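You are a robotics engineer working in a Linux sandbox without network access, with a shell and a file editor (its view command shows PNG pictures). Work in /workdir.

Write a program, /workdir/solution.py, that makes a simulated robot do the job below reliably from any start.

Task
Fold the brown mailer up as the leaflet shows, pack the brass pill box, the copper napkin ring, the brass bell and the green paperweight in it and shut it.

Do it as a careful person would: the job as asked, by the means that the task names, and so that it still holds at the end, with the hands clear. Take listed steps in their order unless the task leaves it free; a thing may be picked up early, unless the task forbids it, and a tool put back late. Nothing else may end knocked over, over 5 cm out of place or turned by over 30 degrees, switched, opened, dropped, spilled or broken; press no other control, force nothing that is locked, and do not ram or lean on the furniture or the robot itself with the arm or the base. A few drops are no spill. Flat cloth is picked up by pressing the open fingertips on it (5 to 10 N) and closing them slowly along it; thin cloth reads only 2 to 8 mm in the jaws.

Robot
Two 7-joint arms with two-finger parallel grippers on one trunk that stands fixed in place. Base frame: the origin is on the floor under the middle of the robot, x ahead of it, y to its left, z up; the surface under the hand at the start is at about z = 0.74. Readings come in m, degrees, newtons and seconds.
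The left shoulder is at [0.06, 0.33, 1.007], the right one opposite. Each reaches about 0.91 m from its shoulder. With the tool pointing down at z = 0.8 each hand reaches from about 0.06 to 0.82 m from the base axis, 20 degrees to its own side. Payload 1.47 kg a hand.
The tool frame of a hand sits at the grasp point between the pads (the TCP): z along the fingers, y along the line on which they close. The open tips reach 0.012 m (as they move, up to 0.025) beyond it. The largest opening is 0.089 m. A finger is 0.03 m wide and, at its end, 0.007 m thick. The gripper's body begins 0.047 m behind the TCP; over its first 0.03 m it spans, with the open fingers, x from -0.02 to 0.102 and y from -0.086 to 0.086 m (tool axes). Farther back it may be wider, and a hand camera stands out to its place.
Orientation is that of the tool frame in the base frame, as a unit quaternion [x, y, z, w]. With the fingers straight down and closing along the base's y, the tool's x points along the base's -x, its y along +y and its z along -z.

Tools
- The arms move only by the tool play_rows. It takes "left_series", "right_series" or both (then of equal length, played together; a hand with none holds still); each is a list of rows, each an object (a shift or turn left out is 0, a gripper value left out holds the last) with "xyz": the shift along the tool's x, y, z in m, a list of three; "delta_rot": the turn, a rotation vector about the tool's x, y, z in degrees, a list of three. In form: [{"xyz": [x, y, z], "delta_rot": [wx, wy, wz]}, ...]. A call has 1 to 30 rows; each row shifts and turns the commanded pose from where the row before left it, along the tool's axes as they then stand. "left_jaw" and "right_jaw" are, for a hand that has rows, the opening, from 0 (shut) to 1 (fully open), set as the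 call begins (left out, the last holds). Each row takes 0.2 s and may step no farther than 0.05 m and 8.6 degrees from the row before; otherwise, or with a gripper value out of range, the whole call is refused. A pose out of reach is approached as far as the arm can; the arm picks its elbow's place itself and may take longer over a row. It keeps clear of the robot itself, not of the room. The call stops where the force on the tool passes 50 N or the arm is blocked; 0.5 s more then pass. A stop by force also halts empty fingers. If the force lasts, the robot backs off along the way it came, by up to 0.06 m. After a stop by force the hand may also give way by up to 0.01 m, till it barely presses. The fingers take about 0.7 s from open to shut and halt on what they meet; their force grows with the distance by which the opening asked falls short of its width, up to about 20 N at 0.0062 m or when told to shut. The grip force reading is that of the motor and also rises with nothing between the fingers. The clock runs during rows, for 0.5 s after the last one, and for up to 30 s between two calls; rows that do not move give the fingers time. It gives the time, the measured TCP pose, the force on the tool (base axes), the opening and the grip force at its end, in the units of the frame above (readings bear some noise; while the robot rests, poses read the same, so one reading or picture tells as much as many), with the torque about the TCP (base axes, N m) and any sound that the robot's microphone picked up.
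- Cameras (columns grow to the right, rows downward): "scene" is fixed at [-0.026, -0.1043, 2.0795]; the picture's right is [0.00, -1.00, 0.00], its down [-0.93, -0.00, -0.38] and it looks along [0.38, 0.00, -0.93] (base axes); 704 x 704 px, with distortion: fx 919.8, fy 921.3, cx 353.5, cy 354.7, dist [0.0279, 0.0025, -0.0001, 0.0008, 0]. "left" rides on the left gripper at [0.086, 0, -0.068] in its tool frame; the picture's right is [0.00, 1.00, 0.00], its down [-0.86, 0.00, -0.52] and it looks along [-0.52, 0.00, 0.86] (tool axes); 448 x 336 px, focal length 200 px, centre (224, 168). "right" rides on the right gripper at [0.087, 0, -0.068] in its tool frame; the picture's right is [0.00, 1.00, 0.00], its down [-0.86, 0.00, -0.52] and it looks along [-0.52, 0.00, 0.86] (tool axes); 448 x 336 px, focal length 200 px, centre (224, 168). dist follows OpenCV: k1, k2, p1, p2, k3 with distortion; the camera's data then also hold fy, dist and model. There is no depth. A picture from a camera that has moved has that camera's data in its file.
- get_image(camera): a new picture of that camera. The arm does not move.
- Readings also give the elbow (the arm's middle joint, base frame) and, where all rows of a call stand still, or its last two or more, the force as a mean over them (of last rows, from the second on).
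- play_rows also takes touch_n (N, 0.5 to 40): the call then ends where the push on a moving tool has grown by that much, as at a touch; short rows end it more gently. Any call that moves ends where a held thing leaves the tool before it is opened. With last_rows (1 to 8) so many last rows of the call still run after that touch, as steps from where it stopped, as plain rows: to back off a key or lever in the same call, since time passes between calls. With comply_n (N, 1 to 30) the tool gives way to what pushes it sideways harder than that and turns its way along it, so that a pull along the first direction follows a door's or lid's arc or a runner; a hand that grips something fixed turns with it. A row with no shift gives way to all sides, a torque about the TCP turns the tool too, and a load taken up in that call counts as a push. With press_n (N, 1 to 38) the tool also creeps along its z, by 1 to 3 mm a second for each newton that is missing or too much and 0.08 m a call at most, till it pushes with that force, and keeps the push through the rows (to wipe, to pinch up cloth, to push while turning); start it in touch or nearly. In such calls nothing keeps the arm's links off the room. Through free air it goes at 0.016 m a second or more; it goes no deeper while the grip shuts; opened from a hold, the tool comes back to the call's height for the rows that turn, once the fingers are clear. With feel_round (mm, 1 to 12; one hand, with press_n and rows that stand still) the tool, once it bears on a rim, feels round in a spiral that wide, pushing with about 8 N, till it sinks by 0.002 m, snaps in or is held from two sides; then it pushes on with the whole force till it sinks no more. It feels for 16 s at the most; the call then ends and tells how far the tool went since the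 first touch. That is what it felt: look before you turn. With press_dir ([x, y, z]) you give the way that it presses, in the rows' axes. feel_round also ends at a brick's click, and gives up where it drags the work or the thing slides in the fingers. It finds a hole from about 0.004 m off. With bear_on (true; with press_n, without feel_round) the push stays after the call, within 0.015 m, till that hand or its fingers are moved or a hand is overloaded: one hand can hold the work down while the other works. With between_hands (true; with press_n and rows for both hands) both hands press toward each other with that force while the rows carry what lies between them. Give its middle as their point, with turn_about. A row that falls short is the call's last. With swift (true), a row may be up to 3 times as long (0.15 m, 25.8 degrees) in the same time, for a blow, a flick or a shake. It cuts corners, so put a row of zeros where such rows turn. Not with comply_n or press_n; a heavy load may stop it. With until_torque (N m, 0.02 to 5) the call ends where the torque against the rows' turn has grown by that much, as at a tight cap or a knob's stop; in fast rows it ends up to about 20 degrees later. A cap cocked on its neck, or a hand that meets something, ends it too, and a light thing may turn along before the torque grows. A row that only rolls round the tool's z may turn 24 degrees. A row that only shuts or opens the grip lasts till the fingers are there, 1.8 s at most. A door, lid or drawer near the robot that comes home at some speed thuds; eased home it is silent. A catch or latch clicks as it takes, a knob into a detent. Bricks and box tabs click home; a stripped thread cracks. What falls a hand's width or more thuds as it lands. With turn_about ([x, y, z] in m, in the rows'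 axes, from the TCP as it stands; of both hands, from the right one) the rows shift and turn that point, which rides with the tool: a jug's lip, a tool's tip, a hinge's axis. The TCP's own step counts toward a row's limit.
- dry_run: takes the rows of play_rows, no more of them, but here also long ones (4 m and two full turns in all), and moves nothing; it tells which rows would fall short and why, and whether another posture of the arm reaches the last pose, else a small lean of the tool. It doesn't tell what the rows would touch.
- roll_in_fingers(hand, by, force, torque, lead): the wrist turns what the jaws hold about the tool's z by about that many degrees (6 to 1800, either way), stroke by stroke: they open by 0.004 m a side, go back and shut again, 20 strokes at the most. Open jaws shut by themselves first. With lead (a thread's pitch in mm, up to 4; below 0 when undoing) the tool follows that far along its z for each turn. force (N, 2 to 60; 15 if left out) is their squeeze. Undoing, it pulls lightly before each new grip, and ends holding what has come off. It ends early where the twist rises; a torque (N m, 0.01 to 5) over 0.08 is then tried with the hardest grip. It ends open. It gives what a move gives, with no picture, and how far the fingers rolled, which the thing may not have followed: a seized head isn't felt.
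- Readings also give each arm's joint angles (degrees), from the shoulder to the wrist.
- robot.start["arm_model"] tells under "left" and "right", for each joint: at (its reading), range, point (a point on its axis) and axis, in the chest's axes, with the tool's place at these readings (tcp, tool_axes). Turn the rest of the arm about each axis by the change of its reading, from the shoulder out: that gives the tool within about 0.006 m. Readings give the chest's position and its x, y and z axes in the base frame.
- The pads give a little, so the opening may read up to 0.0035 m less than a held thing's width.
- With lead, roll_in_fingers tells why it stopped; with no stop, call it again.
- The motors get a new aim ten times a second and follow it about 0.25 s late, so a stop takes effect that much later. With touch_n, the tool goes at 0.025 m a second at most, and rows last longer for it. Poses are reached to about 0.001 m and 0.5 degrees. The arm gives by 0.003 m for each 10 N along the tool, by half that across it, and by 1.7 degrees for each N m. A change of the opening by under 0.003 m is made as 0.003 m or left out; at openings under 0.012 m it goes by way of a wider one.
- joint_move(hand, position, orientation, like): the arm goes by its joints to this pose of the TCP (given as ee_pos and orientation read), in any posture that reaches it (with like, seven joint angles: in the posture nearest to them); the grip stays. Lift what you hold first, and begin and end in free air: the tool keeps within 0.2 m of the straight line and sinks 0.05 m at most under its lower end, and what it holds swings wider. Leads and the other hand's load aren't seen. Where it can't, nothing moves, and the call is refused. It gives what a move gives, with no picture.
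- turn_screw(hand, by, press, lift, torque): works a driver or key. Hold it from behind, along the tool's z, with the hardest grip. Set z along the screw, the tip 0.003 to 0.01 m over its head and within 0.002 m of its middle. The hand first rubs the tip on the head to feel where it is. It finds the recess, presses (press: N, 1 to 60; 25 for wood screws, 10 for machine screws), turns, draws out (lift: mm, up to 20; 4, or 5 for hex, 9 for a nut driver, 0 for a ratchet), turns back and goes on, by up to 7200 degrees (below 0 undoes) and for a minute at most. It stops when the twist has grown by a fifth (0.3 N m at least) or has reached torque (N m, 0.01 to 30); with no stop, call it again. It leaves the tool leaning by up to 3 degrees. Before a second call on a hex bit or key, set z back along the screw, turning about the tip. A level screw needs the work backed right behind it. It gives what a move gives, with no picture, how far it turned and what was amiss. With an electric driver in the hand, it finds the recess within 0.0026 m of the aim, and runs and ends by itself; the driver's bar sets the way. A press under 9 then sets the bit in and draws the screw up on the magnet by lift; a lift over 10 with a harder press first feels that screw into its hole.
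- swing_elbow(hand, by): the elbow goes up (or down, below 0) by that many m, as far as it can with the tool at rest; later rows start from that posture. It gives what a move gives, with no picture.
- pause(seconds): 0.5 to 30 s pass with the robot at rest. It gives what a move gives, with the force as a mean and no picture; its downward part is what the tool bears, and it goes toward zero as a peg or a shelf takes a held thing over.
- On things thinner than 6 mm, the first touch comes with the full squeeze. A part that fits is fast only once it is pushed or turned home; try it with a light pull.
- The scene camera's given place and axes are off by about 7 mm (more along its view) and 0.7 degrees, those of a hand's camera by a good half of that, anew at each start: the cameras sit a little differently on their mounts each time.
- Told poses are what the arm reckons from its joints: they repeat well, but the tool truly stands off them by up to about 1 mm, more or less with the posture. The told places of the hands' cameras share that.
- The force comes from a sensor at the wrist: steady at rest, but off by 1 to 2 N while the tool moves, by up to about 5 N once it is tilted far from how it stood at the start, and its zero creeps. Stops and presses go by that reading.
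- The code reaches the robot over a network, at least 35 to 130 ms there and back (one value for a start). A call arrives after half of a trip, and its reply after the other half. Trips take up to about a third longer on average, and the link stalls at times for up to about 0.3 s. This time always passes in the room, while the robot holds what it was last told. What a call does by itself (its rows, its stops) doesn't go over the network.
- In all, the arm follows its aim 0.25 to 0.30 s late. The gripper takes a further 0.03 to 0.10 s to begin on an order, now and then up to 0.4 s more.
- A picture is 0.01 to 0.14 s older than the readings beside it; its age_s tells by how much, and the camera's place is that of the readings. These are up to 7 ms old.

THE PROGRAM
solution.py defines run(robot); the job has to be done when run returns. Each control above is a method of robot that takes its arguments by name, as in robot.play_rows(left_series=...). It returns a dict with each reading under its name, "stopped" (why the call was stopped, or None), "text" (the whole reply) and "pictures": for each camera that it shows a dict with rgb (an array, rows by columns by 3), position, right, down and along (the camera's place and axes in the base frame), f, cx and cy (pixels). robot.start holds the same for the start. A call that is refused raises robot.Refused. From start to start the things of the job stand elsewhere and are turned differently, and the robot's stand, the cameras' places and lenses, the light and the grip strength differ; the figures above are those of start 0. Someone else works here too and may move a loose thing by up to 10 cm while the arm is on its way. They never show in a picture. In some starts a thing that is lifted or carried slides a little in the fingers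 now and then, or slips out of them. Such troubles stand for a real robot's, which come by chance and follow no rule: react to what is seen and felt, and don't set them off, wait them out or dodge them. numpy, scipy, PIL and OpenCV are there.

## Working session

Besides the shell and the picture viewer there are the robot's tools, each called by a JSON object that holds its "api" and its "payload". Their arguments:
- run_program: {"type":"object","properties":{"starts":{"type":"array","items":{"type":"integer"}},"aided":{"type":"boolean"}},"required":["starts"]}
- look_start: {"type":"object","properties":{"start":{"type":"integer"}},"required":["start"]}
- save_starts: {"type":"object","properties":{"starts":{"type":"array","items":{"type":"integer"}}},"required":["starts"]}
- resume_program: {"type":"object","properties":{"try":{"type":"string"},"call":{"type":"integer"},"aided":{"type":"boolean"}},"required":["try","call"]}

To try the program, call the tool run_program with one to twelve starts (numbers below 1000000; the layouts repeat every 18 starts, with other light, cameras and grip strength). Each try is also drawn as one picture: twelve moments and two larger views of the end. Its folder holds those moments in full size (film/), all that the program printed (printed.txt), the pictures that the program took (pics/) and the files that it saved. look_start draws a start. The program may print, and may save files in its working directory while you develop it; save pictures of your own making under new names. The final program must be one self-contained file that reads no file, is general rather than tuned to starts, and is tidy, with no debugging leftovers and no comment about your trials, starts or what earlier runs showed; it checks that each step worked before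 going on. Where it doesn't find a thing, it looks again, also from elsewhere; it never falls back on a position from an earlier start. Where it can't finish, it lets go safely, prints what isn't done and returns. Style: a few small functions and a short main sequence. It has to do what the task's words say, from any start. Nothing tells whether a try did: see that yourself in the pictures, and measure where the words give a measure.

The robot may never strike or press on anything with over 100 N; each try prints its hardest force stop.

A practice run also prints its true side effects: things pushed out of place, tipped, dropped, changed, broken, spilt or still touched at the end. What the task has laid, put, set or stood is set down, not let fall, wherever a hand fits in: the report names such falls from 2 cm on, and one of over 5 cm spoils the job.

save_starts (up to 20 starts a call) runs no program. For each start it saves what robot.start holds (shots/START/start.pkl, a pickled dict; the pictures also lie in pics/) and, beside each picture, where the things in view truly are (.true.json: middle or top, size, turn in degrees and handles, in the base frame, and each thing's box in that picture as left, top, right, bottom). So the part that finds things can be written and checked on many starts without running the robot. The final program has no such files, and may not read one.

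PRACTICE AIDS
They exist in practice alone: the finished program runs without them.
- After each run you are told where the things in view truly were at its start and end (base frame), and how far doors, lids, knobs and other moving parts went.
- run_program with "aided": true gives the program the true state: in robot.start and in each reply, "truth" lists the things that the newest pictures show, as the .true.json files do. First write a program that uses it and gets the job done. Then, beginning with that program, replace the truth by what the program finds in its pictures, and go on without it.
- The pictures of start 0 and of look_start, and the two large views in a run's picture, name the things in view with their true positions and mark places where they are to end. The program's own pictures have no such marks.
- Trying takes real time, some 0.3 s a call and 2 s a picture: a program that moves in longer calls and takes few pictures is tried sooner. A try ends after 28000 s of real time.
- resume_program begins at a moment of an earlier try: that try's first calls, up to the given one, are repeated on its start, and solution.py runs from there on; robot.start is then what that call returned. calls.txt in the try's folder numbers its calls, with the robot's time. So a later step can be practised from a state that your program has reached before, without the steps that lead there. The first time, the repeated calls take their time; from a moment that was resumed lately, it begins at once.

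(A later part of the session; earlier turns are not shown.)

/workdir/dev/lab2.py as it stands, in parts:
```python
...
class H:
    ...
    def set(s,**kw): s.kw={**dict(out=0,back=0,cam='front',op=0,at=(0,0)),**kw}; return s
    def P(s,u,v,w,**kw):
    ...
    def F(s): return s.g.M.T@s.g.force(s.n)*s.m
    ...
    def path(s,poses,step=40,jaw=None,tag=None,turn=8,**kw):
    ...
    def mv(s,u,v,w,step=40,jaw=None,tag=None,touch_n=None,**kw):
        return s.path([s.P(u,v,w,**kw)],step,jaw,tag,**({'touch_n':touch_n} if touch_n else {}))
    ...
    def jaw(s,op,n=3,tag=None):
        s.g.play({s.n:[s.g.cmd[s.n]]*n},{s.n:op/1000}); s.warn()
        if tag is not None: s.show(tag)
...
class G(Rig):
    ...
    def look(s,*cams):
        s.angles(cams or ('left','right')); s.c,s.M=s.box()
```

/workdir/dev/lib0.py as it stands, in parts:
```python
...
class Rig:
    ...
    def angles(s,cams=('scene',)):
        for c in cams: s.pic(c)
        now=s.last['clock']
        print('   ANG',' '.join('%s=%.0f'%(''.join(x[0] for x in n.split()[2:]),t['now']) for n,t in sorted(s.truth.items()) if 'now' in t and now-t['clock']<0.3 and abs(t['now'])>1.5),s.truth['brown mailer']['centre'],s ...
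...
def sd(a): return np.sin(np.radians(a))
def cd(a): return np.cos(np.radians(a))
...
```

```bash
cd /workdir && cat dev/lib0.py dev/kin.py dev/lab2.py
```

```text
import numpy as np, cv2, time, re
from scipy.spatial.transform import Rotation as Rot
np.set_printoptions(precision=4,suppress=True,linewidth=160)
UP=np.array([0,0,1.])
def unit(v): v=np.asarray(v,float); return v/np.linalg.norm(v)
def frame(z,x):
    z=unit(z); x=np.asarray(x,float); x=unit(x-z*(x@z)); return np.column_stack([x,np.cross(z,x),z])
def tip_len(opening):
    y=opening/2+0.026-0.035
    return np.sqrt(0.055**2-y*y)-0.042039+0.012
class Rig:
    def __init__(s,robot):
        s.r=robot; s.last=robot.start; s.cmd={}; s.truth={}; s.note(robot.start)
        for h in('left','right'): s.sync(h)
    def note(s,rep):
        s.last={**s.last,**rep}
        t=rep.get('truth')
        if t:
            if isinstance(t,dict): t=t['things']
            for x in t: s.truth[x['name']]=dict(x,clock=s.last['clock'])
    def pose(s,h): return np.array(s.last[h+'_ee_pos']),Rot.from_quat(s.last[h+'_orientation']).as_matrix()
    def force(s,h): return np.array(s.last[h+'_ft_force'])
    def sync(s,h): s.cmd[h]=s.pose(h)
    def play(s,paths,jaws={},**kw):
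        n=max(len(p) for p in paths.values())
        for i in range(0,n,30):
            a={}; sent={}
            for h,path in paths.items():
                path=(path+[path[-1]]*(n-len(path)))[i:i+30]
                p,R=s.cmd[h]; rows=[]
                for q,Q in path:
                    rows.append({'xyz':(R.T@(q-p)).tolist(),'delta_rot':Rot.from_matrix(R.T@Q).as_rotvec(degrees=True).tolist()}); p,R=q,Q
                a[h+'_series']=rows; sent[h]=[s.cmd[h]]+path; s.cmd[h]=(p,R)
                if h in jaws and i==0: a[h+'_jaw']=float(np.clip(jaws[h]/0.0888,0,1))
            rep=s.r.play_rows(**a,**kw); s.note(rep)
            if rep['stopped']:
                print("   stopped:",rep["stopped"][:90]) if "as was asked" not in rep["stopped"] else 0
                if 'passed its limit' in rep['stopped']: raise SystemError('force')
                m=re.search(r'row (\d+)',rep['stopped'])
                for h in paths:
                    if m and "row's line" in rep['stopped']:
                        k=int(m.group(1)); A,B=sent[h][k-1:k+1]; d=B[0]-A[0]
                        t=(s.pose(h)[0]-A[0])@d/max(d@d,1e-12)
                        s.cmd[h]=(A[0]+t*d,A[1]@Rot.from_rotvec(np.clip(t,0,1)*Rot.from_matrix(A[1].T@B[1]).as_rotvec()).as_matrix())
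                    else: s.sync(h)
                return rep['stopped']
        for h in paths:
            if np.linalg.norm(s.force(h))<2 and np.linalg.norm(s.pose(h)[0]-s.cmd[h][0])>.0035: print('   resync',h,s.pose(h)[0]-s.cmd[h][0]); s.sync(h)
    def line(s,a,b,n):
        w=Rot.from_matrix(a[1].T@b[1]).as_rotvec()
        return [(a[0]+(b[0]-a[0])*t,a[1]@Rot.from_rotvec(w*t).as_matrix()) for t in np.arange(1,n+1)/n]
    def go(s,goals,jaws={},step=0.04,turn=8,**kw):
        n=1
        for h,(p,R) in goals.items():
            c=s.cmd[h]
            n=max(n,int(np.ceil(np.linalg.norm(p-c[0])/step)),int(np.ceil(np.degrees(Rot.from_matrix(c[1].T@R).magnitude())/turn)))
        return s.play({h:s.line(s.cmd[h],g,n) for h,g in goals.items()},jaws,**kw)
    def pic(s,cam):
        rep=s.r.get_image(camera=cam); s.note(rep); return rep['pictures'][cam]
    def angles(s,cams=('scene',)):
        for c in cams: s.pic(c)
        now=s.last['clock']
        print('   ANG',' '.join('%s=%.0f'%(''.join(x[0] for x in n.split()[2:]),t['now']) for n,t in sorted(s.truth.items()) if 'now' in t and now-t['clock']<0.3 and abs(t['now'])>1.5),s.truth['brown mailer']['centre'],s.truth['brown mailer']['yaw'],s.truth['brown mailer']['tilt'])
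    def box(s):
        m=s.truth['brown mailer']; a=np.radians(m['yaw'])
        return np.array([*m['centre'][:2],0.74]),Rot.from_euler('z',a).as_matrix()
def sd(a): return np.sin(np.radians(a))
def cd(a): return np.cos(np.radians(a))
class Lab(Rig):
    def __init__(s,robot):
        super().__init__(robot); s.c,s.M=s.box(); s.off={'left':np.zeros(3),'right':np.zeros(3)}
    def P(s,h,p,z=(0,0,-1),x=(0,-1,0),op=0,off=(0,0,0)):
        R=s.M@frame(z,x); o=np.array(off)/1000+[0,0,tip_len(op/1000)]; s.off[h]=o
        return s.c+s.M@np.array(p)/1000-R@o,R
    def pt(s,h):
        p,R=s.pose(h); return s.M.T@(p+R@s.off[h]-s.c)*1000
    def F(s,h): return s.M.T@s.force(h)
    def show(s,h,tag=''):
        p,R=s.pose(h); print(tag,h,'pt',s.pt(h).round(1),'err',(s.M.T@(p-s.cmd[h][0])*1000).round(1),'rot',(s.M.T@Rot.from_matrix(R@s.cmd[h][1].T).as_rotvec(degrees=True)).round(1),'F',s.F(h).round(1),'op',s.last[h+'_opening'],'t',s.last['clock'])
        for l in s.last['text'].split('\n'):
            if 'reach' in l or 'sound' in l or 'hear' in l or 'click' in l: print('     !',l)
    def mv(s,h,p,z=(0,0,-1),x=(0,-1,0),op=0,off=(0,0,0),jaw=None,tag=None,**kw):
        r=s.go({h:s.P(h,p,z,x,op,off)},{} if jaw is None else {h:jaw/1000},**kw)
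        if tag is not None: s.show(h,tag)
        return r
    def hold(s,h,n=15): s.play({h:[s.cmd[h]]*8},press_n=n,bear_on=True,press_dir=(s.cmd[h][1].T@-UP).tolist())
    def jaw(s,h,op,n=3): s.play({h:[s.cmd[h]]*n},{h:op/1000})
    def jm(s,h,p,z=(0,0,-1),x=(0,-1,0),op=0,off=(0,0,0),jaw=None,tag=None):
        pose=s.P(h,p,z,x,op,off)
        arm=Arm(s.r.start['arm_model'][h],np.array(s.r.start['chest position']))
        q=arm.best(pose,0)
        rep=s.r.joint_move(hand=h,position=pose[0].tolist(),orientation=Rot.from_matrix(pose[1]).as_quat().tolist(),like=np.degrees(q).tolist())
        s.note(rep); s.cmd[h]=pose
        print('jm',h,np.degrees(q).round(),rep[h+'_joint angles'],rep['stopped'] or '')
        if rep['stopped']: s.sync(h)
        if jaw is not None: s.jaw(h,jaw)
        if tag is not None: s.show(h,tag)
    def bear(s,h,F,n=3):
        F=np.array(F,float)
        for k in range(n):
            want=F*min(1,(k+1)/2)
            e=s.M@((s.F(h)-want)*np.array([.6,.6,.4]))/1000
            p,R=s.cmd[h]; s.play({h:[(p+e,R)]})
        s.show(h,'bear')
class Arm:
    def __init__(s,model,chest):
        s.at=np.radians(model['at']); s.lim=np.radians(model['range'])
        s.pts=np.array(model['point'])+chest; s.axes=np.array(model['axis'])
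        s.tcp=np.array(model['tcp'])+chest; s.R=np.array(model['tool_axes']).T
        s.K=[np.cross(np.eye(3),a) for a in s.axes]
    def fk(s,q):
        R=np.eye(3); t=np.zeros(3); P=[]; A=[]
        for p,a,K,d in zip(s.pts,s.axes,s.K,q-s.at):
            P.append(R@p+t); A.append(R@a)
            R=R@(np.eye(3)+np.sin(d)*K+(1-np.cos(d))*K@K); t=P[-1]-R@p
        return R@s.tcp+t,R@s.R,np.array(P),np.array(A)
    def ik(s,pose,q,pref,W=np.array([.3,.3,1,.1,.3,.1,.05]),n=60):
        q=q.copy()
        for i in range(n):
            p,R,P,A=s.fk(q)
            e=np.r_[pose[0]-p,0.3*Rot.from_matrix(pose[1]@R.T).as_rotvec()]
            J=np.vstack([np.cross(A,p-P).T,0.3*A.T])
            Ji=J.T@np.linalg.inv(J@J.T+1e-5*np.eye(6))
            m=np.radians(30)
            gq=W*(pref-q)+4*(np.maximum(s.lim[:,0]+m-q,0)-np.maximum(q-s.lim[:,1]+m,0))
            d=Ji@e+(0.3 if i<n-6 else 0)*(gq-Ji@J@gq)
            q=np.clip(q+d*min(1,0.4/np.abs(d).max()),s.lim[:,0],s.lim[:,1])
        return q,np.linalg.norm(e)
    def best(s,pose,side):
        az=np.arctan2(pose[0][1]-s.pts[0][1],pose[0][0]-s.pts[0][0])*s.axes[0][2]
        pref=np.array([az+.35,-.2,-.35,2,0,1.2,0]); out=[]
        for j7 in(-2.2,0,2.2):
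            q0=pref.copy(); q0[6]=j7
            q,e=s.ik(pose,q0,pref)
            margin=np.degrees(np.minimum(q-s.lim[:,0],s.lim[:,1]-q).min())
            if e<1e-3: out.append((min(margin,30)-10*abs(q[2]-pref[2]),q))
        return max(out,key=lambda o:o[0])[1] if out else None
CAM={'out':(1,0,0),'in':(-1,0,0),'front':(0,-1,0),'back':(0,1,0)}
class H:
    def __init__(s,g,name):
        s.g=g; s.n=name; s.s=1 if name=='right' else -1; s.m=np.array([s.s,1,1]); s.o=np.zeros(3)
        s.kw=dict(out=0,back=0,cam='front',op=0,at=(0,0))
        if 'arm_model' in g.r.start: s.arm=Arm(g.r.start['arm_model'][name],np.array(g.r.start['chest position']))
    def set(s,**kw): s.kw={**dict(out=0,back=0,cam='front',op=0,at=(0,0)),**kw}; return s
    def P(s,u,v,w,**kw):
        k={**s.kw,**kw}; g=s.g
        z=-np.array([np.tan(np.radians(k['out'])),np.tan(np.radians(k['back'])),1])
        if k.get('ax') is not None: z=-np.array(k['ax'],float)
        cam=CAM[k['cam']] if isinstance(k['cam'],str) else k['cam'] if np.ndim(k['cam']) else (cd(k['cam']),sd(k['cam']),0)
        R=g.M@frame(z*s.m,np.array(cam)*s.m)
        s.o=np.array([k['at'][0]/1000,s.s*k['at'][1]/1000,tip_len(k['op']/1000)])
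        if k.get('pad') is not None: s.o[1]+=np.sign(R[:,1]@g.M@(np.array([*k['pad'],0])*s.m))*k['op']/2000
        return g.c+g.M@(np.array([u,v,w])*s.m)/1000-R@s.o,R
    def pt(s):
        p,R=s.g.pose(s.n); return s.g.M.T@(p+R@s.o-s.g.c)*1000*s.m
    def F(s): return s.g.M.T@s.g.force(s.n)*s.m
    def show(s,tag=''):
        L=s.g.last
        print(tag,s.n[0],s.pt().round(1),'F',s.F().round(1),'op',round(L[s.n+'_opening']*1000,1),'t',L['clock'])
    def warn(s):
        for l in s.g.last['text'].split('\n'):
            if not re.match('(clock|left_|right_|chest|left joints|right joints|stop)',l): print('     !',l[-150:])
    def path(s,poses,step=40,jaw=None,tag=None,turn=8,**kw):
        g=s.g; rows=[]; c=g.cmd[s.n]
        for p in poses:
            n=max(1,int(np.ceil(np.linalg.norm(p[0]-c[0])*1000/step)),int(np.ceil(np.degrees(Rot.from_matrix(c[1].T@p[1]).magnitude())/turn)))
            rows+=g.line(c,p,n); c=p
        r=g.play({s.n:rows},{} if jaw is None else {s.n:jaw/1000},**kw); s.warn()
        if 'out of reach' in g.last['text']: raise SystemError('reach')
        if tag is not None: s.show(tag)
        return r
    def mv(s,u,v,w,step=40,jaw=None,tag=None,touch_n=None,**kw):
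        return s.path([s.P(u,v,w,**kw)],step,jaw,tag,**({'touch_n':touch_n} if touch_n else {}))
    def jm(s,u,v,w,**kw):
        pose=s.P(u,v,w,**kw); q=s.arm.best(pose,0); g=s.g
        rep=g.r.joint_move(hand=s.n,position=pose[0].tolist(),orientation=Rot.from_matrix(pose[1]).as_quat().tolist(),like=np.degrees(q).tolist())
        g.note(rep); g.cmd[s.n]=pose
        if rep['stopped']: print('jm',rep['stopped']); g.sync(s.n)
    def shift(s,du,dv,dw,**kw):
        p,R=s.g.cmd[s.n]; return s.path([(p+s.g.M@(np.array([du,dv,dw])*s.m)/1000,R)],**kw)
    def jaw(s,op,n=3,tag=None):
        s.g.play({s.n:[s.g.cmd[s.n]]*n},{s.n:op/1000}); s.warn()
        if tag is not None: s.show(tag)
    def hold(s,u,v,N=35,top=40):
        s.path([s.P(u,v,top),s.P(u,v,12),s.P(u,v,6),s.P(u,v,1)]); s.held=(u,v)
        for want in (N*.9,N,N):
            s.shift(*((s.F()-(0,0,want))*(.6,.6,.5)))
        s.show('hold')
    def release(s,top=40):
        s.path([s.P(*s.held,6),s.P(*s.held,top)],step=15)
class G(Rig):
    def __init__(s,robot):
        super().__init__(robot)
        if 'brown mailer' not in s.truth:
            for c in('left','right','scene'): s.pic(c)
        s.c,s.M=s.box(); s.L=H(s,'left'); s.R=H(s,'right')
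    def look(s,*cams):
        s.angles(cams or ('left','right')); s.c,s.M=s.box()
```

```bash
cd /workdir && cat dev/steps.py dev/e13.py dev/mk.sh; ls runs | tail -20
```

```text
def pry(g,A,B,hinge,d,r,dig=7,to=55,brace=0):
    """hinge point (u,v); d outward unit dir; r panel length"""
    hinge=np.array(hinge,float); d=np.array(d,float)
    P=lambda e,w: B.P(*(hinge+d*e),w)
    k=lambda a: np.interp(a,(0,16,34,60),(0,-1,0,4))
    for rate in (4,4,2,1,.5):
        B.path([P(r+7,25),P(r+7,8),P(r+6,-.5),P(r,-.5)])
        e=r-dig; p,R=g.cmd[A.n]; out=g.M@(np.array([*d,0])*B.m)
        g.go({B.n:P(e,-.5),A.n:(p+out*brace/1000,R)},step=.004); B.show('edge')
        B.path([P((e+k(a))*cd(a),(e+k(a))*sd(a)) for a in [*np.arange(6,34,rate),*np.arange(34,to+1,5)]],tag='lift')
        ok=np.linalg.norm(B.F())>3.5
        g.go({B.n:P((r+8)*cd(to),(r+8)*sd(to)),A.n:(p,R)},step=.008)
        B.path([P(r+12,30),P(r+12,8)])
        g.look(B.n)
        if ok: return
def front_wall(g,A,B):
    A.set(out=28,back=14,cam='out').mv(40,20,90)
    B.set(cam='out',op=40,pad=(0,-1),back=-7,out=0).jm(27,-125,80); B.jaw(40)
    A.hold(-5,5,32)
    pry(g,A,B,(27,-59),(0,-1),57,dig=10,to=60,brace=4)
    g.look(B.n)
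    A.release(); A.hold(10,25,25)
    B.set(cam='out',back=-10,out=15); B.path([B.P(35,-130,45)]*2,jaw=0)
    B.path([B.P(35,-135,5)]+[B.P(35,-59-57*cd(a)-5,max(5,57*sd(a)-9)) for a in (14,22,30,40,50)]+[B.P(35,-59-44*cd(a)-6*sd(a),1.5+44*sd(a)-6*cd(a)) for a in(90,105,120)],step=12,tag='120')
    for a in (130,140):
        B.mv(35,-59-44*cd(a)-6*sd(a),1.5+44*sd(a)-6*cd(a),tag=a); g.look(B.n)
    B.path([B.P(35,-65,48),B.P(35,-100,50),B.P(35,-105,90)],step=20)
    g.look(B.n)
    A.release()
def ears(g,A,B):
    A.set(out=15,cam='out'); A.mv(50,0,90); A.hold(20,0,20)
    B.set(cam='front',out=42).jm(170,-100,90)
    for k in (-1,1):
        B.path([B.P(165,k*105,40),B.P(128,k*105,10)])
        for p in ((125,55,14),(112,30,26),(95,25,30),(70,27,30),(58,30,30)):
            B.mv(p[0],k*p[1],p[2],step=15)
        B.mv(55,k*40,26,step=15,tag='ear'); g.look(A.n)
        B.path([B.P(100,k*10,35),B.P(165,0,40)],step=20)
        g.look(A.n,B.n)
    A.release(90)
def wing_pose(B,th,al,be,s=129,e=22,op=3):
    t=np.array([0,cd(th),sd(th)]); n=np.array([0,-sd(th),cd(th)]); d=np.array([cd(al),0,0])+sd(al)*n
    return B.P(*(np.array([82,59,1.5])+s*t+e*d),ax=cd(be)*d+sd(be)*t,cam=t,op=op,pad=None,at=(0,0))
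def wing(g,A,B):
    A.set(out=20,cam='out').jm(40,120,90); A.jaw(0)
    B.set(cam='back',op=70,pad=(1,0),out=4).jm(140,188,100); B.jaw(70)
    A.hold(40,186,28)
    pry(g,A,B,(82,188),(1,0),48.5,dig=6,to=65)
    A.release(60)
    g.look(B.n)
    B.path([B.P(150,188,70),wing_pose(B,0,48,0,e=70,op=44)],jaw=44)
    B.path([wing_pose(B,0,48,0,e=30,op=44)],tag='in')
    B.path([wing_pose(B,0,48,0,e=26,op=3)]*4,jaw=0,tag='pinch')
    g.look(B.n)
def raise_lid(g,A,B):
    A.set(out=25,back=-35,cam=35); A.mv(50,-20,80); A.hold(30,-45,26)
    for th0 in (0,30,60,90):
        B.path([wing_pose(B,th,max(0,48-th*.6),th*.25,e=26) for th in (th0+10,th0+20,th0+30)],tag=th0+30); A.show()
    B.path([wing_pose(B,136,0,30,e=26)],tag=136);g.look(A.n)
    B.path([wing_pose(B,th,max(0,48-th*.4),th*.25,e=26) for th in range(120,59,-10)],tag='back')
    B.jaw(20); B.path([wing_pose(B,60,24,15,e=80)])
    g.look(B.n,A.n,'scene')
    A.release(80)
def side_up(g,A,B):
    A.set(out=15,cam='out'); A.mv(40,0,90)
    B.set(cam='front',op=40,pad=(1,0),out=7).jm(225,0,70); B.jaw(40)
    A.hold(20,0,30)
    pry(g,A,B,(155,0),(1,0),58.5,dig=8,to=55,brace=2)
    B.set(cam='front',out=30); B.path([B.P(235,0,30)]*2,jaw=0)
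    B.path([B.P(230,0,5)]+[B.P(93+r*cd(a),0,r*sd(a)) for a,r in ((2,122),(10,112),(20,105))],step=12,tag=20); g.look(A.n)
    for a,r in ((40,98),(60,95),(80,95),(100,95)):
        B.mv(93+r*cd(a),0,r*sd(a),step=12,tag=a); g.look(A.n)
def ear_clamp(g,A):
    A.set(cam='out',op=88,out=5,back=-2)
    A.path([A.P(40,0,100,op=0),A.P(97,0,100,op=0)]); A.path([A.P(97,0,80)]*2,jaw=88)
    A.mv(97,0,62,step=6)
    for op,w in ((76,58),(64,55),(52,51),(42,48),(32,44),(24,40)):
        t=(88-op)/64
        A.path([A.P(97-25*t*t,3*t,w,op=op,back=-2-7*t)],jaw=op)
    A.shift(0,0,-5,tag='clamp'); g.look('left','right')
def side_arc(B,a): return B.P(93+76*cd(a),0,1.5+76*sd(a),out=np.interp(a,(10,100),(30,5)))
def side_up2(g,A,B):
    B.set(cam='front',op=44,pad=(1,0),out=10); B.path([B.P(235,0,30)]*2,jaw=44)
    B.path([B.P(222,0,25),B.P(220,0,5)]+[B.P(157+54*cd(a)-2,0,max(5,56*sd(a)-9)) for a in (14,22,30,40,52)]+[B.P(168,0,8,out=30)],step=8,tag='wedge'); g.look(A.n)
    B.path([side_arc(B,a) for a in range(10,125,10)],tag='raised'); g.look(A.n)
    B.path([side_arc(B,a) for a in range(110,49,-15)]); g.look(A.n)
def side_roll(g,A,B):
    B.path([side_arc(B,a) for a in range(60,91,10)],tag='again'); g.angles([A.n,B.n])
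    for u,w,op,out in ((96,66,44,0),(96,56,44,0),(96,45,42,0),(96,30,38,0),(96,12,34,0),(96,10,24,0),(96,10,16,0),(94,10,6,0)):
        B.path([B.P(u,0,w,op=op,out=out)],step=6,jaw=op,tag=(w,op)); g.angles([A.n,B.n])
        if np.linalg.norm(B.F())>20: break
    B.jaw(30); g.look(A.n,B.n,'scene')
def run(robot):
    g=G(robot); g.look('left','right')
    g.L.set(cam='out',out=15); g.L.mv(20,0,60); g.L.set(cam='out',out=22); g.L.hold(45,0,28)
    side_up2(g,g.L,g.R)
    g.L.release(60)
    ear_clamp(g,g.L)
    side_roll(g,g.L,g.R)
cat dev/lib0.py dev/kin.py dev/lab2.py dev/steps.py dev/$1.py > solution.py
cat >> solution.py <<'E2'
_run=run
def run(robot):
    try: _run(robot)
    except SystemError as e: print('ABORT',e)
E2
017_start17
018_start17
019_start17
020_start9
021_start17
022_start9
023_start17
024_start17
025_start17
026_start17
027_start17
028_start17
029_start17
030_start17
031_start17
032_start17
033_start17
034_start17
035_start17
036_start17
```

```bash
cd /workdir && cat runs/036_start17/printed.txt; tail -40 runs/036_start17/calls.txt | cut -c1-150; ls runs/036_start17/pics runs/036_start17/film; ls dev start0 start0/pics
```

```text
   ANG bw=52 fw=60 lbe=82 lfe=81 rbe=78 rfe=81 riw=12 [0.481, -0.05, 0.741] -88.0 0
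   resync left [-0.0061  0.0038 -0.0199]
hold l [44.7  2.2  8.4] F [ 1.8 -2.9 28.3] op 0.0 t 185.3
wedge r [167.9   0.3   8.5] F [-0.1 -0.2 -0.7] op 44.1 t 190.8
   ANG bw=52 fw=60 lbe=80 lfe=80 rbe=78 rfe=81 riw=28 row=9 rwt=7 [0.479, -0.048, 0.741] -88.0 0
raised r [56.6  0.7 69.2] F [ 2.3 -1.5  1.8] op 44.4 t 193.9
   ANG bw=51 fw=59 lbe=80 lfe=80 rbe=133 rfe=145 riw=29 row=111 rwt=12 [0.479, -0.048, 0.741] -88.0 0
   ANG bw=50 fw=57 lbe=80 lfe=80 rbe=78 rfe=81 riw=17 row=53 [0.479, -0.048, 0.741] -88.0 0
clamp l [69.6  4.9 41.5] F [-0.6 -0.   8.9] op 23.2 t 210.3
   ANG bw=91 lbe=112 lfe=109 llw=21 rbe=87 rfe=88 riw=17 row=49 [0.477, -0.047, 0.741] -88.0 0
again r [93.3  0.6 77.7] F [-0.1 -0.5  0. ] op 44.1 t 211.8
   ANG lbe=112 lfe=110 llw=21 rbe=89 rfe=90 riw=17 row=88 [0.477, -0.047, 0.741] -88.0 0
(66, 44) r [96.7  0.7 66.4] F [ 0.1 -0.3  0. ] op 44.1 t 213.1
   ANG bw=91 lbe=112 lfe=110 llw=21 rbe=89 rfe=90 riw=17 row=88 [0.477, -0.047, 0.741] -88.0 0
(56, 44) r [96.8  0.5 56.5] F [ 0.1 -0.6  0. ] op 44.1 t 214.2
   ANG bw=91 lbe=112 lfe=110 llw=21 rbe=90 rfe=90 riw=17 row=88 [0.477, -0.047, 0.741] -88.0 0
(45, 42) r [96.1  0.3 51.7] F [ 0.3 -7.1 15.5] op 42.0 t 215.2
   ANG bw=91 lbe=112 lfe=110 llw=21 rbe=90 rfe=90 riw=19 row=89 [0.477, -0.047, 0.741] -88.0 0
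   stopped: stopped in row 3 (right hand): the force on the tool passed its limit at 55 N (the reading
ABORT force
145 180.4 s get_image
146 180.4 s get_image
147 181.4 s play_rows
148 182.8 s play_rows
149 183.6 s play_rows
150 184.5 s play_rows
151 185.3 s play_rows
152 186.8 s play_rows
153 190.8 s play_rows
154 190.9 s get_image
155 193.9 s play_rows
156 193.9 s get_image
157 195.7 s play_rows
158 195.7 s get_image
159 197.7 s play_rows
160 199.3 s play_rows
161 200.3 s play_rows
162 201.4 s play_rows
163 202.8 s play_rows
164 204.1 s play_rows
165 205.5 s play_rows
166 206.8 s play_rows
167 208.2 s play_rows
168 209.5 s play_rows
169 210.3 s play_rows
170 210.3 s get_image
171 210.4 s get_image
172 211.8 s play_rows
173 211.8 s get_image
174 211.9 s get_image
175 213.1 s play_rows
176 213.1 s get_image
177 213.2 s get_image
178 214.2 s play_rows
179 214.2 s get_image
180 214.3 s get_image
181 215.2 s play_rows
182 215.3 s get_image
183 215.3 s get_image
184 216.7 s play_rows
runs/036_start17/film:
00_179s.png
01_179s.png
02_191s.png
03_191s.png
04_191s.png
05_201s.png
06_201s.png
07_213s.png
08_213s.png
09_213s.png
10_217s.png
11_217s.png

runs/036_start17/pics:
176_left.json
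176_left.png
177_right.json
177_right.png
186_left.json
186_left.png
188_left.json
188_left.png
190_left.json
190_left.png
203_left.json
203_left.png
204_right.json
204_right.png
206_left.json
206_left.png
207_right.json
207_right.png
210_left.json
210_left.png
211_right.json
211_right.png
213_left.json
213_left.png
214_right.json
214_right.png
216_left.json
216_left.png
217_right.json
217_right.png
dev:
e1.py
e10.py
e11.py
e12.py
e13.py
e14.py
e2.py
e3.py
e4.py
e5.py
e6.py
e7.py
e8.py
e9.py
geom0.py
kin.py
lab2.py
lib0.py
mk.sh
mont.py
rect.py
steps.py
top.py

start0:
pics

start0/pics:
000_left.json
000_left.png
000_right.json
000_right.png
000_scene.json
000_scene.png
```

View /workdir/runs/036_start17/film.png

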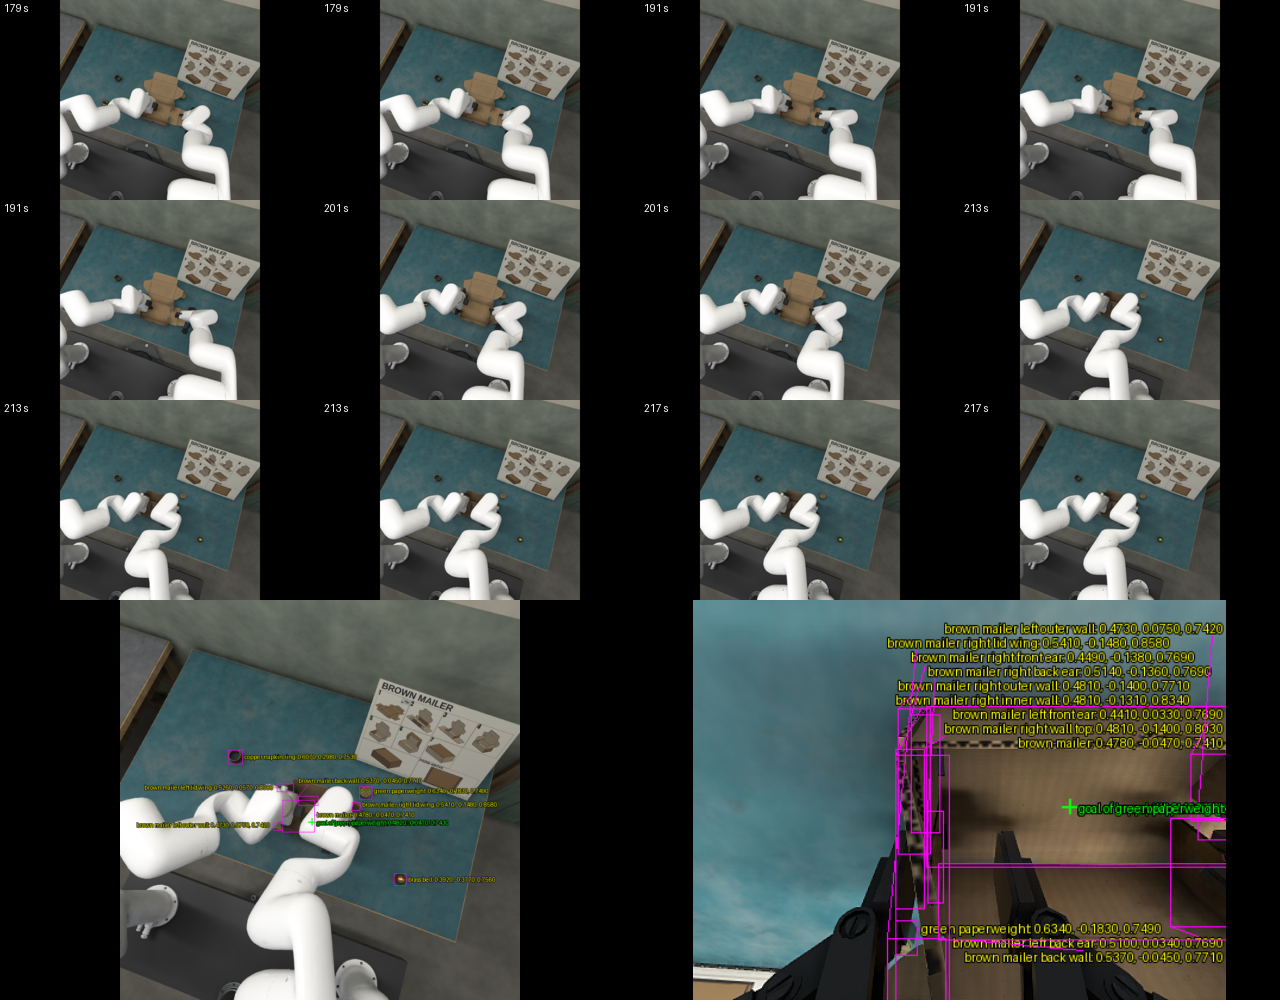

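```bash
cd /workdir && cat >> dev/steps.py <<'E'
def side_roll2(g,A,B,cams=None):
    cams=cams or [A.n,B.n]
    B.set(cam='front',op=40,pad=(-1,0),out=20)
    B.path([B.P(200,0,120),B.P(190,0,50)],jaw=40)
    B.path([B.P(99+100*cd(a),0,100*sd(a)) for a in range(40,91,10)],step=15,tag='up'); g.angles(cams)
    for u,w,out in ((85,98,15),(70,88,10),(60,72,5),(57,55,0),(57,40,0)):
        B.path([B.P(u,0,w,out=out)],step=8,tag=(u,w)); g.angles(cams)
        if np.linalg.norm(B.F())>20: return
    B.set(cam='front',pad=(1,0))
    for u,w,op in ((96,25,36),(96,12,32),(96,10,24),(96,10,16),(95,10,6)):
        B.path([B.P(u,0,w,op=op)],step=6,jaw=op,tag=(w,op)); g.angles(cams)
        if np.linalg.norm(B.F())>20: break
    B.jaw(30); g.look(A.n,B.n,'scene')
E
cat > dev/e14.py <<'E'
def run(robot):
    g=G(robot); g.look('left','right')
    B=g.R; B.set(cam='front',op=44,pad=(1,0),out=20); B.mv(175,0,125)
    side_roll2(g,g.L,g.R)
E
sh dev/mk.sh e14
```

```text
(no output)
```

{"api": "resume_program", "payload": {"try": "036_start17", "call": 171, "aided": true}}

```text
start 17: the program ran to its end; ended at 231 s after 41 calls; force stops 0; side effects: order box left front ear is still touched; order box left back ear is still touched; order box right inner is still touched; order box lid is still touched; picture: runs/037_start17/film.png
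truly, at the start (base frame, m): brown mailer middle [0.475, -0.036, 0.741], turned -85.0 degrees; brass pill box middle [0.407, 0.306, 0.751], turned 72.0 degrees; brown mailer inside top [0.479, -0.036, 0.743], turned -85.0 degrees; copper napkin ring middle [0.607, 0.298, 0.753], turned 92.0 degrees; brass bell middle [0.394, -0.298, 0.756], turned -61.0 degrees; green paperweight middle [0.634, -0.183, 0.749], turned 23.0 degrees; brown mailer left inner wall middle [0.459, 0.15, 0.741], turned to 0.0 degrees (shut 90.0, open 0.0); brown mailer left wall top middle [0.461, 0.118, 0.741], turned to 0.0 degrees (shut 90.0, open 0.0); brown mailer left outer wall middle [0.464, 0.086, 0.741], turned to -0.0 degrees (shut 90.0, open 0.0); brown mailer left back ear middle [0.551, 0.087, 0.741], turned to 0.0 degrees (shut 90.0, open 0.0); brown mailer left front ear middle [0.378, 0.072, 0.741], turned to -0.0 degrees (shut 90.0, open 0.0); brown mailer right front ear middle [0.398, -0.16, 0.741], turned to -0.0 degrees (shut 90.0, open 0.0); brown mailer right wall top middle [0.488, -0.191, 0.741], turned to 0.0 degrees (shut 90.0, open 0.0); brown mailer right inner wall middle [0.491, -0.222, 0.741], turned to 0.0 degrees (shut 90.0, open 0.0); brown mailer right outer wall middle [0.485, -0.159, 0.741], turned to -0.0 degrees (shut 90.0, open 0.0); brown mailer left lid wing middle [0.641, 0.082, 0.741], turned to 0.0 degrees (shut 90.0, open 0.0)
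truly, at the end (base frame, m): brown mailer middle [0.477, -0.047, 0.741], turned -88.0 degrees; brown mailer inside top [0.481, -0.047, 0.743], turned -88.0 degrees; copper napkin ring middle [0.607, 0.298, 0.753], turned 92.0 degrees; brass bell middle [0.392, -0.377, 0.756], turned -60.0 degrees; green paperweight middle [0.634, -0.183, 0.749], turned 23.0 degrees; brown mailer right outer wall middle [0.48, -0.141, 0.771], turned to 89.3 degrees (shut 90.0, open 0.0); brown mailer right inner wall middle [0.48, -0.13, 0.774], turned to 103.9 degrees (shut 90.0, open 0.0); brown mailer right wall top middle [0.48, -0.138, 0.801], turned to 65.8 degrees (shut 90.0, open 0.0); brown mailer right front ear middle [0.448, -0.139, 0.769], turned to 89.5 degrees (shut 90.0, open 0.0); brown mailer left back ear middle [0.509, 0.034, 0.769], turned to 112.2 degrees (shut 90.0, open 0.0); brown mailer left front ear middle [0.441, 0.032, 0.769], turned to 109.6 degrees (shut 90.0, open 0.0); brown mailer left lid wing middle [0.524, 0.056, 0.858], turned to 20.7 degrees (shut 90.0, open 0.0); brown mailer left outer wall middle [0.473, 0.075, 0.742], turned to 0.0 degrees (shut 90.0, open 0.0); brown mailer back wall middle [0.536, -0.046, 0.771], turned to 91.2 degrees (shut 90.0, open 0.0); brown mailer front wall middle [0.419, -0.049, 0.77], turned to 91.5 degrees (shut 90.0, open 0.0); brown mailer lid middle [0.535, -0.046, 0.857], turned to -0.9 degrees (shut 90.0, open 0.0)
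truly, parts that move: brown mailer left inner wall turns from 90 (shut) to 0 (open) degrees: 0 at the start, 0 to 0 on the way, -0 at the end; brown mailer left wall top turns from 90 (shut) to 0 (open) degrees: 0 at the start, 0 to 0 on the way, 0 at the end; brown mailer left outer wall turns from 90 (shut) to 0 (open) degrees: -0 at the start, -0 to -0 on the way, 0 at the end; brown mailer left back ear turns from 90 (shut) to 0 (open) degrees: 0 at the start, 0 to 112.7 on the way, 112.2 at the end; brown mailer left front ear turns from 90 (shut) to 0 (open) degrees: -0 at the start, -0 to 110.1 on the way, 109.6 at the end; brown mailer right front ear turns from 90 (shut) to 0 (open) degrees: -0 at the start, -0 to 145.3 on the way, 89.5 at the end; brown mailer right wall top turns from 90 (shut) to 0 (open) degrees: 0 at the start, -1.4 to 69.4 on the way, 65.8 at the end; brown mailer right inner wall turns from 90 (shut) to 0 (open) degrees: 0 at the start, 0 to 110.9 on the way, 103.9 at the end
   ANG bw=91 lbe=112 lfe=109 llw=21 rbe=87 rfe=88 riw=17 row=49 [0.477, -0.047, 0.741] -88.0 0
up r [99.3  0.  99.6] F [-0.3 -0.8 -0.5] op 39.7 t 216.1
   ANG bw=91 lbe=112 lfe=110 llw=21 rbe=89 rfe=89 riw=19 row=84 rwt=3 [0.477, -0.047, 0.741] -88.0 0
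(85, 98) r [85.4  0.2 97.1] F [-0.3 -1.   0.3] op 39.7 t 218.0
   ANG bw=91 lbe=112 lfe=110 llw=21 rbe=90 rfe=90 riw=22 row=90 rwt=4 [0.477, -0.047, 0.741] -88.0 0
(70, 88) r [70.6  0.  87.8] F [ 0.8 -0.8  0.9] op 39.7 t 219.2
   ANG bw=91 lbe=112 lfe=110 llw=21 rbe=90 rfe=90 riw=36 row=90 rwt=13 [0.477, -0.047, 0.741] -88.0 0
(60, 72) r [60.8 -0.  72.2] F [ 0.2 -0.4  2.4] op 40.0 t 220.5
   ANG bw=91 lbe=112 lfe=110 llw=21 rbe=90 rfe=90 riw=43 row=90 rwt=36 [0.477, -0.047, 0.741] -88.0 0
(57, 55) r [56.8 -0.2 54.7] F [-0.4 -0.8  3. ] op 40.0 t 221.6
   ANG bw=91 lbe=112 lfe=110 llw=21 rbe=90 rfe=90 riw=43 row=90 rwt=63 [0.477, -0.047, 0.741] -88.0 0
(57, 40) r [56.5 -0.3 40.6] F [-1.4 -1.2  3. ] op 40.0 t 222.7
   ANG bw=91 lbe=112 lfe=110 llw=21 rbe=90 rfe=90 riw=62 row=90 rwt=66 [0.477, -0.047, 0.741] -88.0 0
(25, 36) r [95.7 -0.1 24.7] F [-1.6 -0.5  1.8] op 36.0 t 224.0
   ANG bw=91 lbe=112 lfe=110 llw=21 rbe=90 rfe=90 riw=77 row=90 rwt=68 [0.477, -0.047, 0.741] -88.0 0
(12, 32) r [96.2 -0.6 11.1] F [-2.  -0.7  1.2] op 32.5 t 225.3
   ANG bw=91 fw=92 lbe=112 lfe=110 llw=21 rbe=90 rfe=90 riw=88 row=90 rwt=69 [0.477, -0.047, 0.741] -88.0 0
(10, 24) r [95.8 -0.4  9.1] F [-1.7 -0.7  0.1] op 24.9 t 226.7
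   ANG bw=91 fw=92 lbe=112 lfe=110 llw=21 rbe=90 rfe=90 riw=96 row=90 rwt=69 [0.477, -0.047, 0.741] -88.0 0
(10, 16) r [95.5 -0.5  9. ] F [-2.6 -0.8 -0.7] op 15.9 t 227.6
   ANG bw=91 fw=92 lbe=113 lfe=110 llw=21 rbe=90 rfe=90 riw=104 row=90 rwt=69 [0.477, -0.047, 0.741] -88.0 0
(10, 6) r [93.4 -0.6  9.3] F [-4.7 -0.9 -0.2] op 9.3 t 229.1
   ANG bw=91 fw=92 lbe=112 lfe=110 llw=21 rbe=90 rfe=90 riw=111 row=90 rwt=69 [0.477, -0.047, 0.741] -88.0 0
   ANG bw=91 fw=92 lbe=112 lfe=110 llw=21 rbe=90 rfe=90 riw=104 row=89 rwt=66 [0.477, -0.047, 0.741] -88.0 0
```

```bash
cd /workdir && tail -5 runs/037_start17/calls.txt && cat > dev/e14.py <<'E'
def run(robot):
    g=G(robot); g.look('left','right')
    B=g.R; A=g.L; cams=[A.n,B.n]
    B.set(cam='front',pad=(1,0))
    B.path([B.P(96,0,22,op=24)],jaw=24)
    B.path([B.P(95,0,22,op=9)]*3,jaw=0,tag='pinch'); g.angles(cams)
    for w in (18,14,10):
        B.path([B.P(95,0,w,op=9)],tag=w); g.angles(cams)
    B.jaw(30); g.look(A.n,B.n,'scene')
E
sh dev/mk.sh e14
```

```text
208 229.2 s get_image
209 230.5 s play_rows
210 230.6 s get_image
211 230.6 s get_image
212 230.7 s get_image
```

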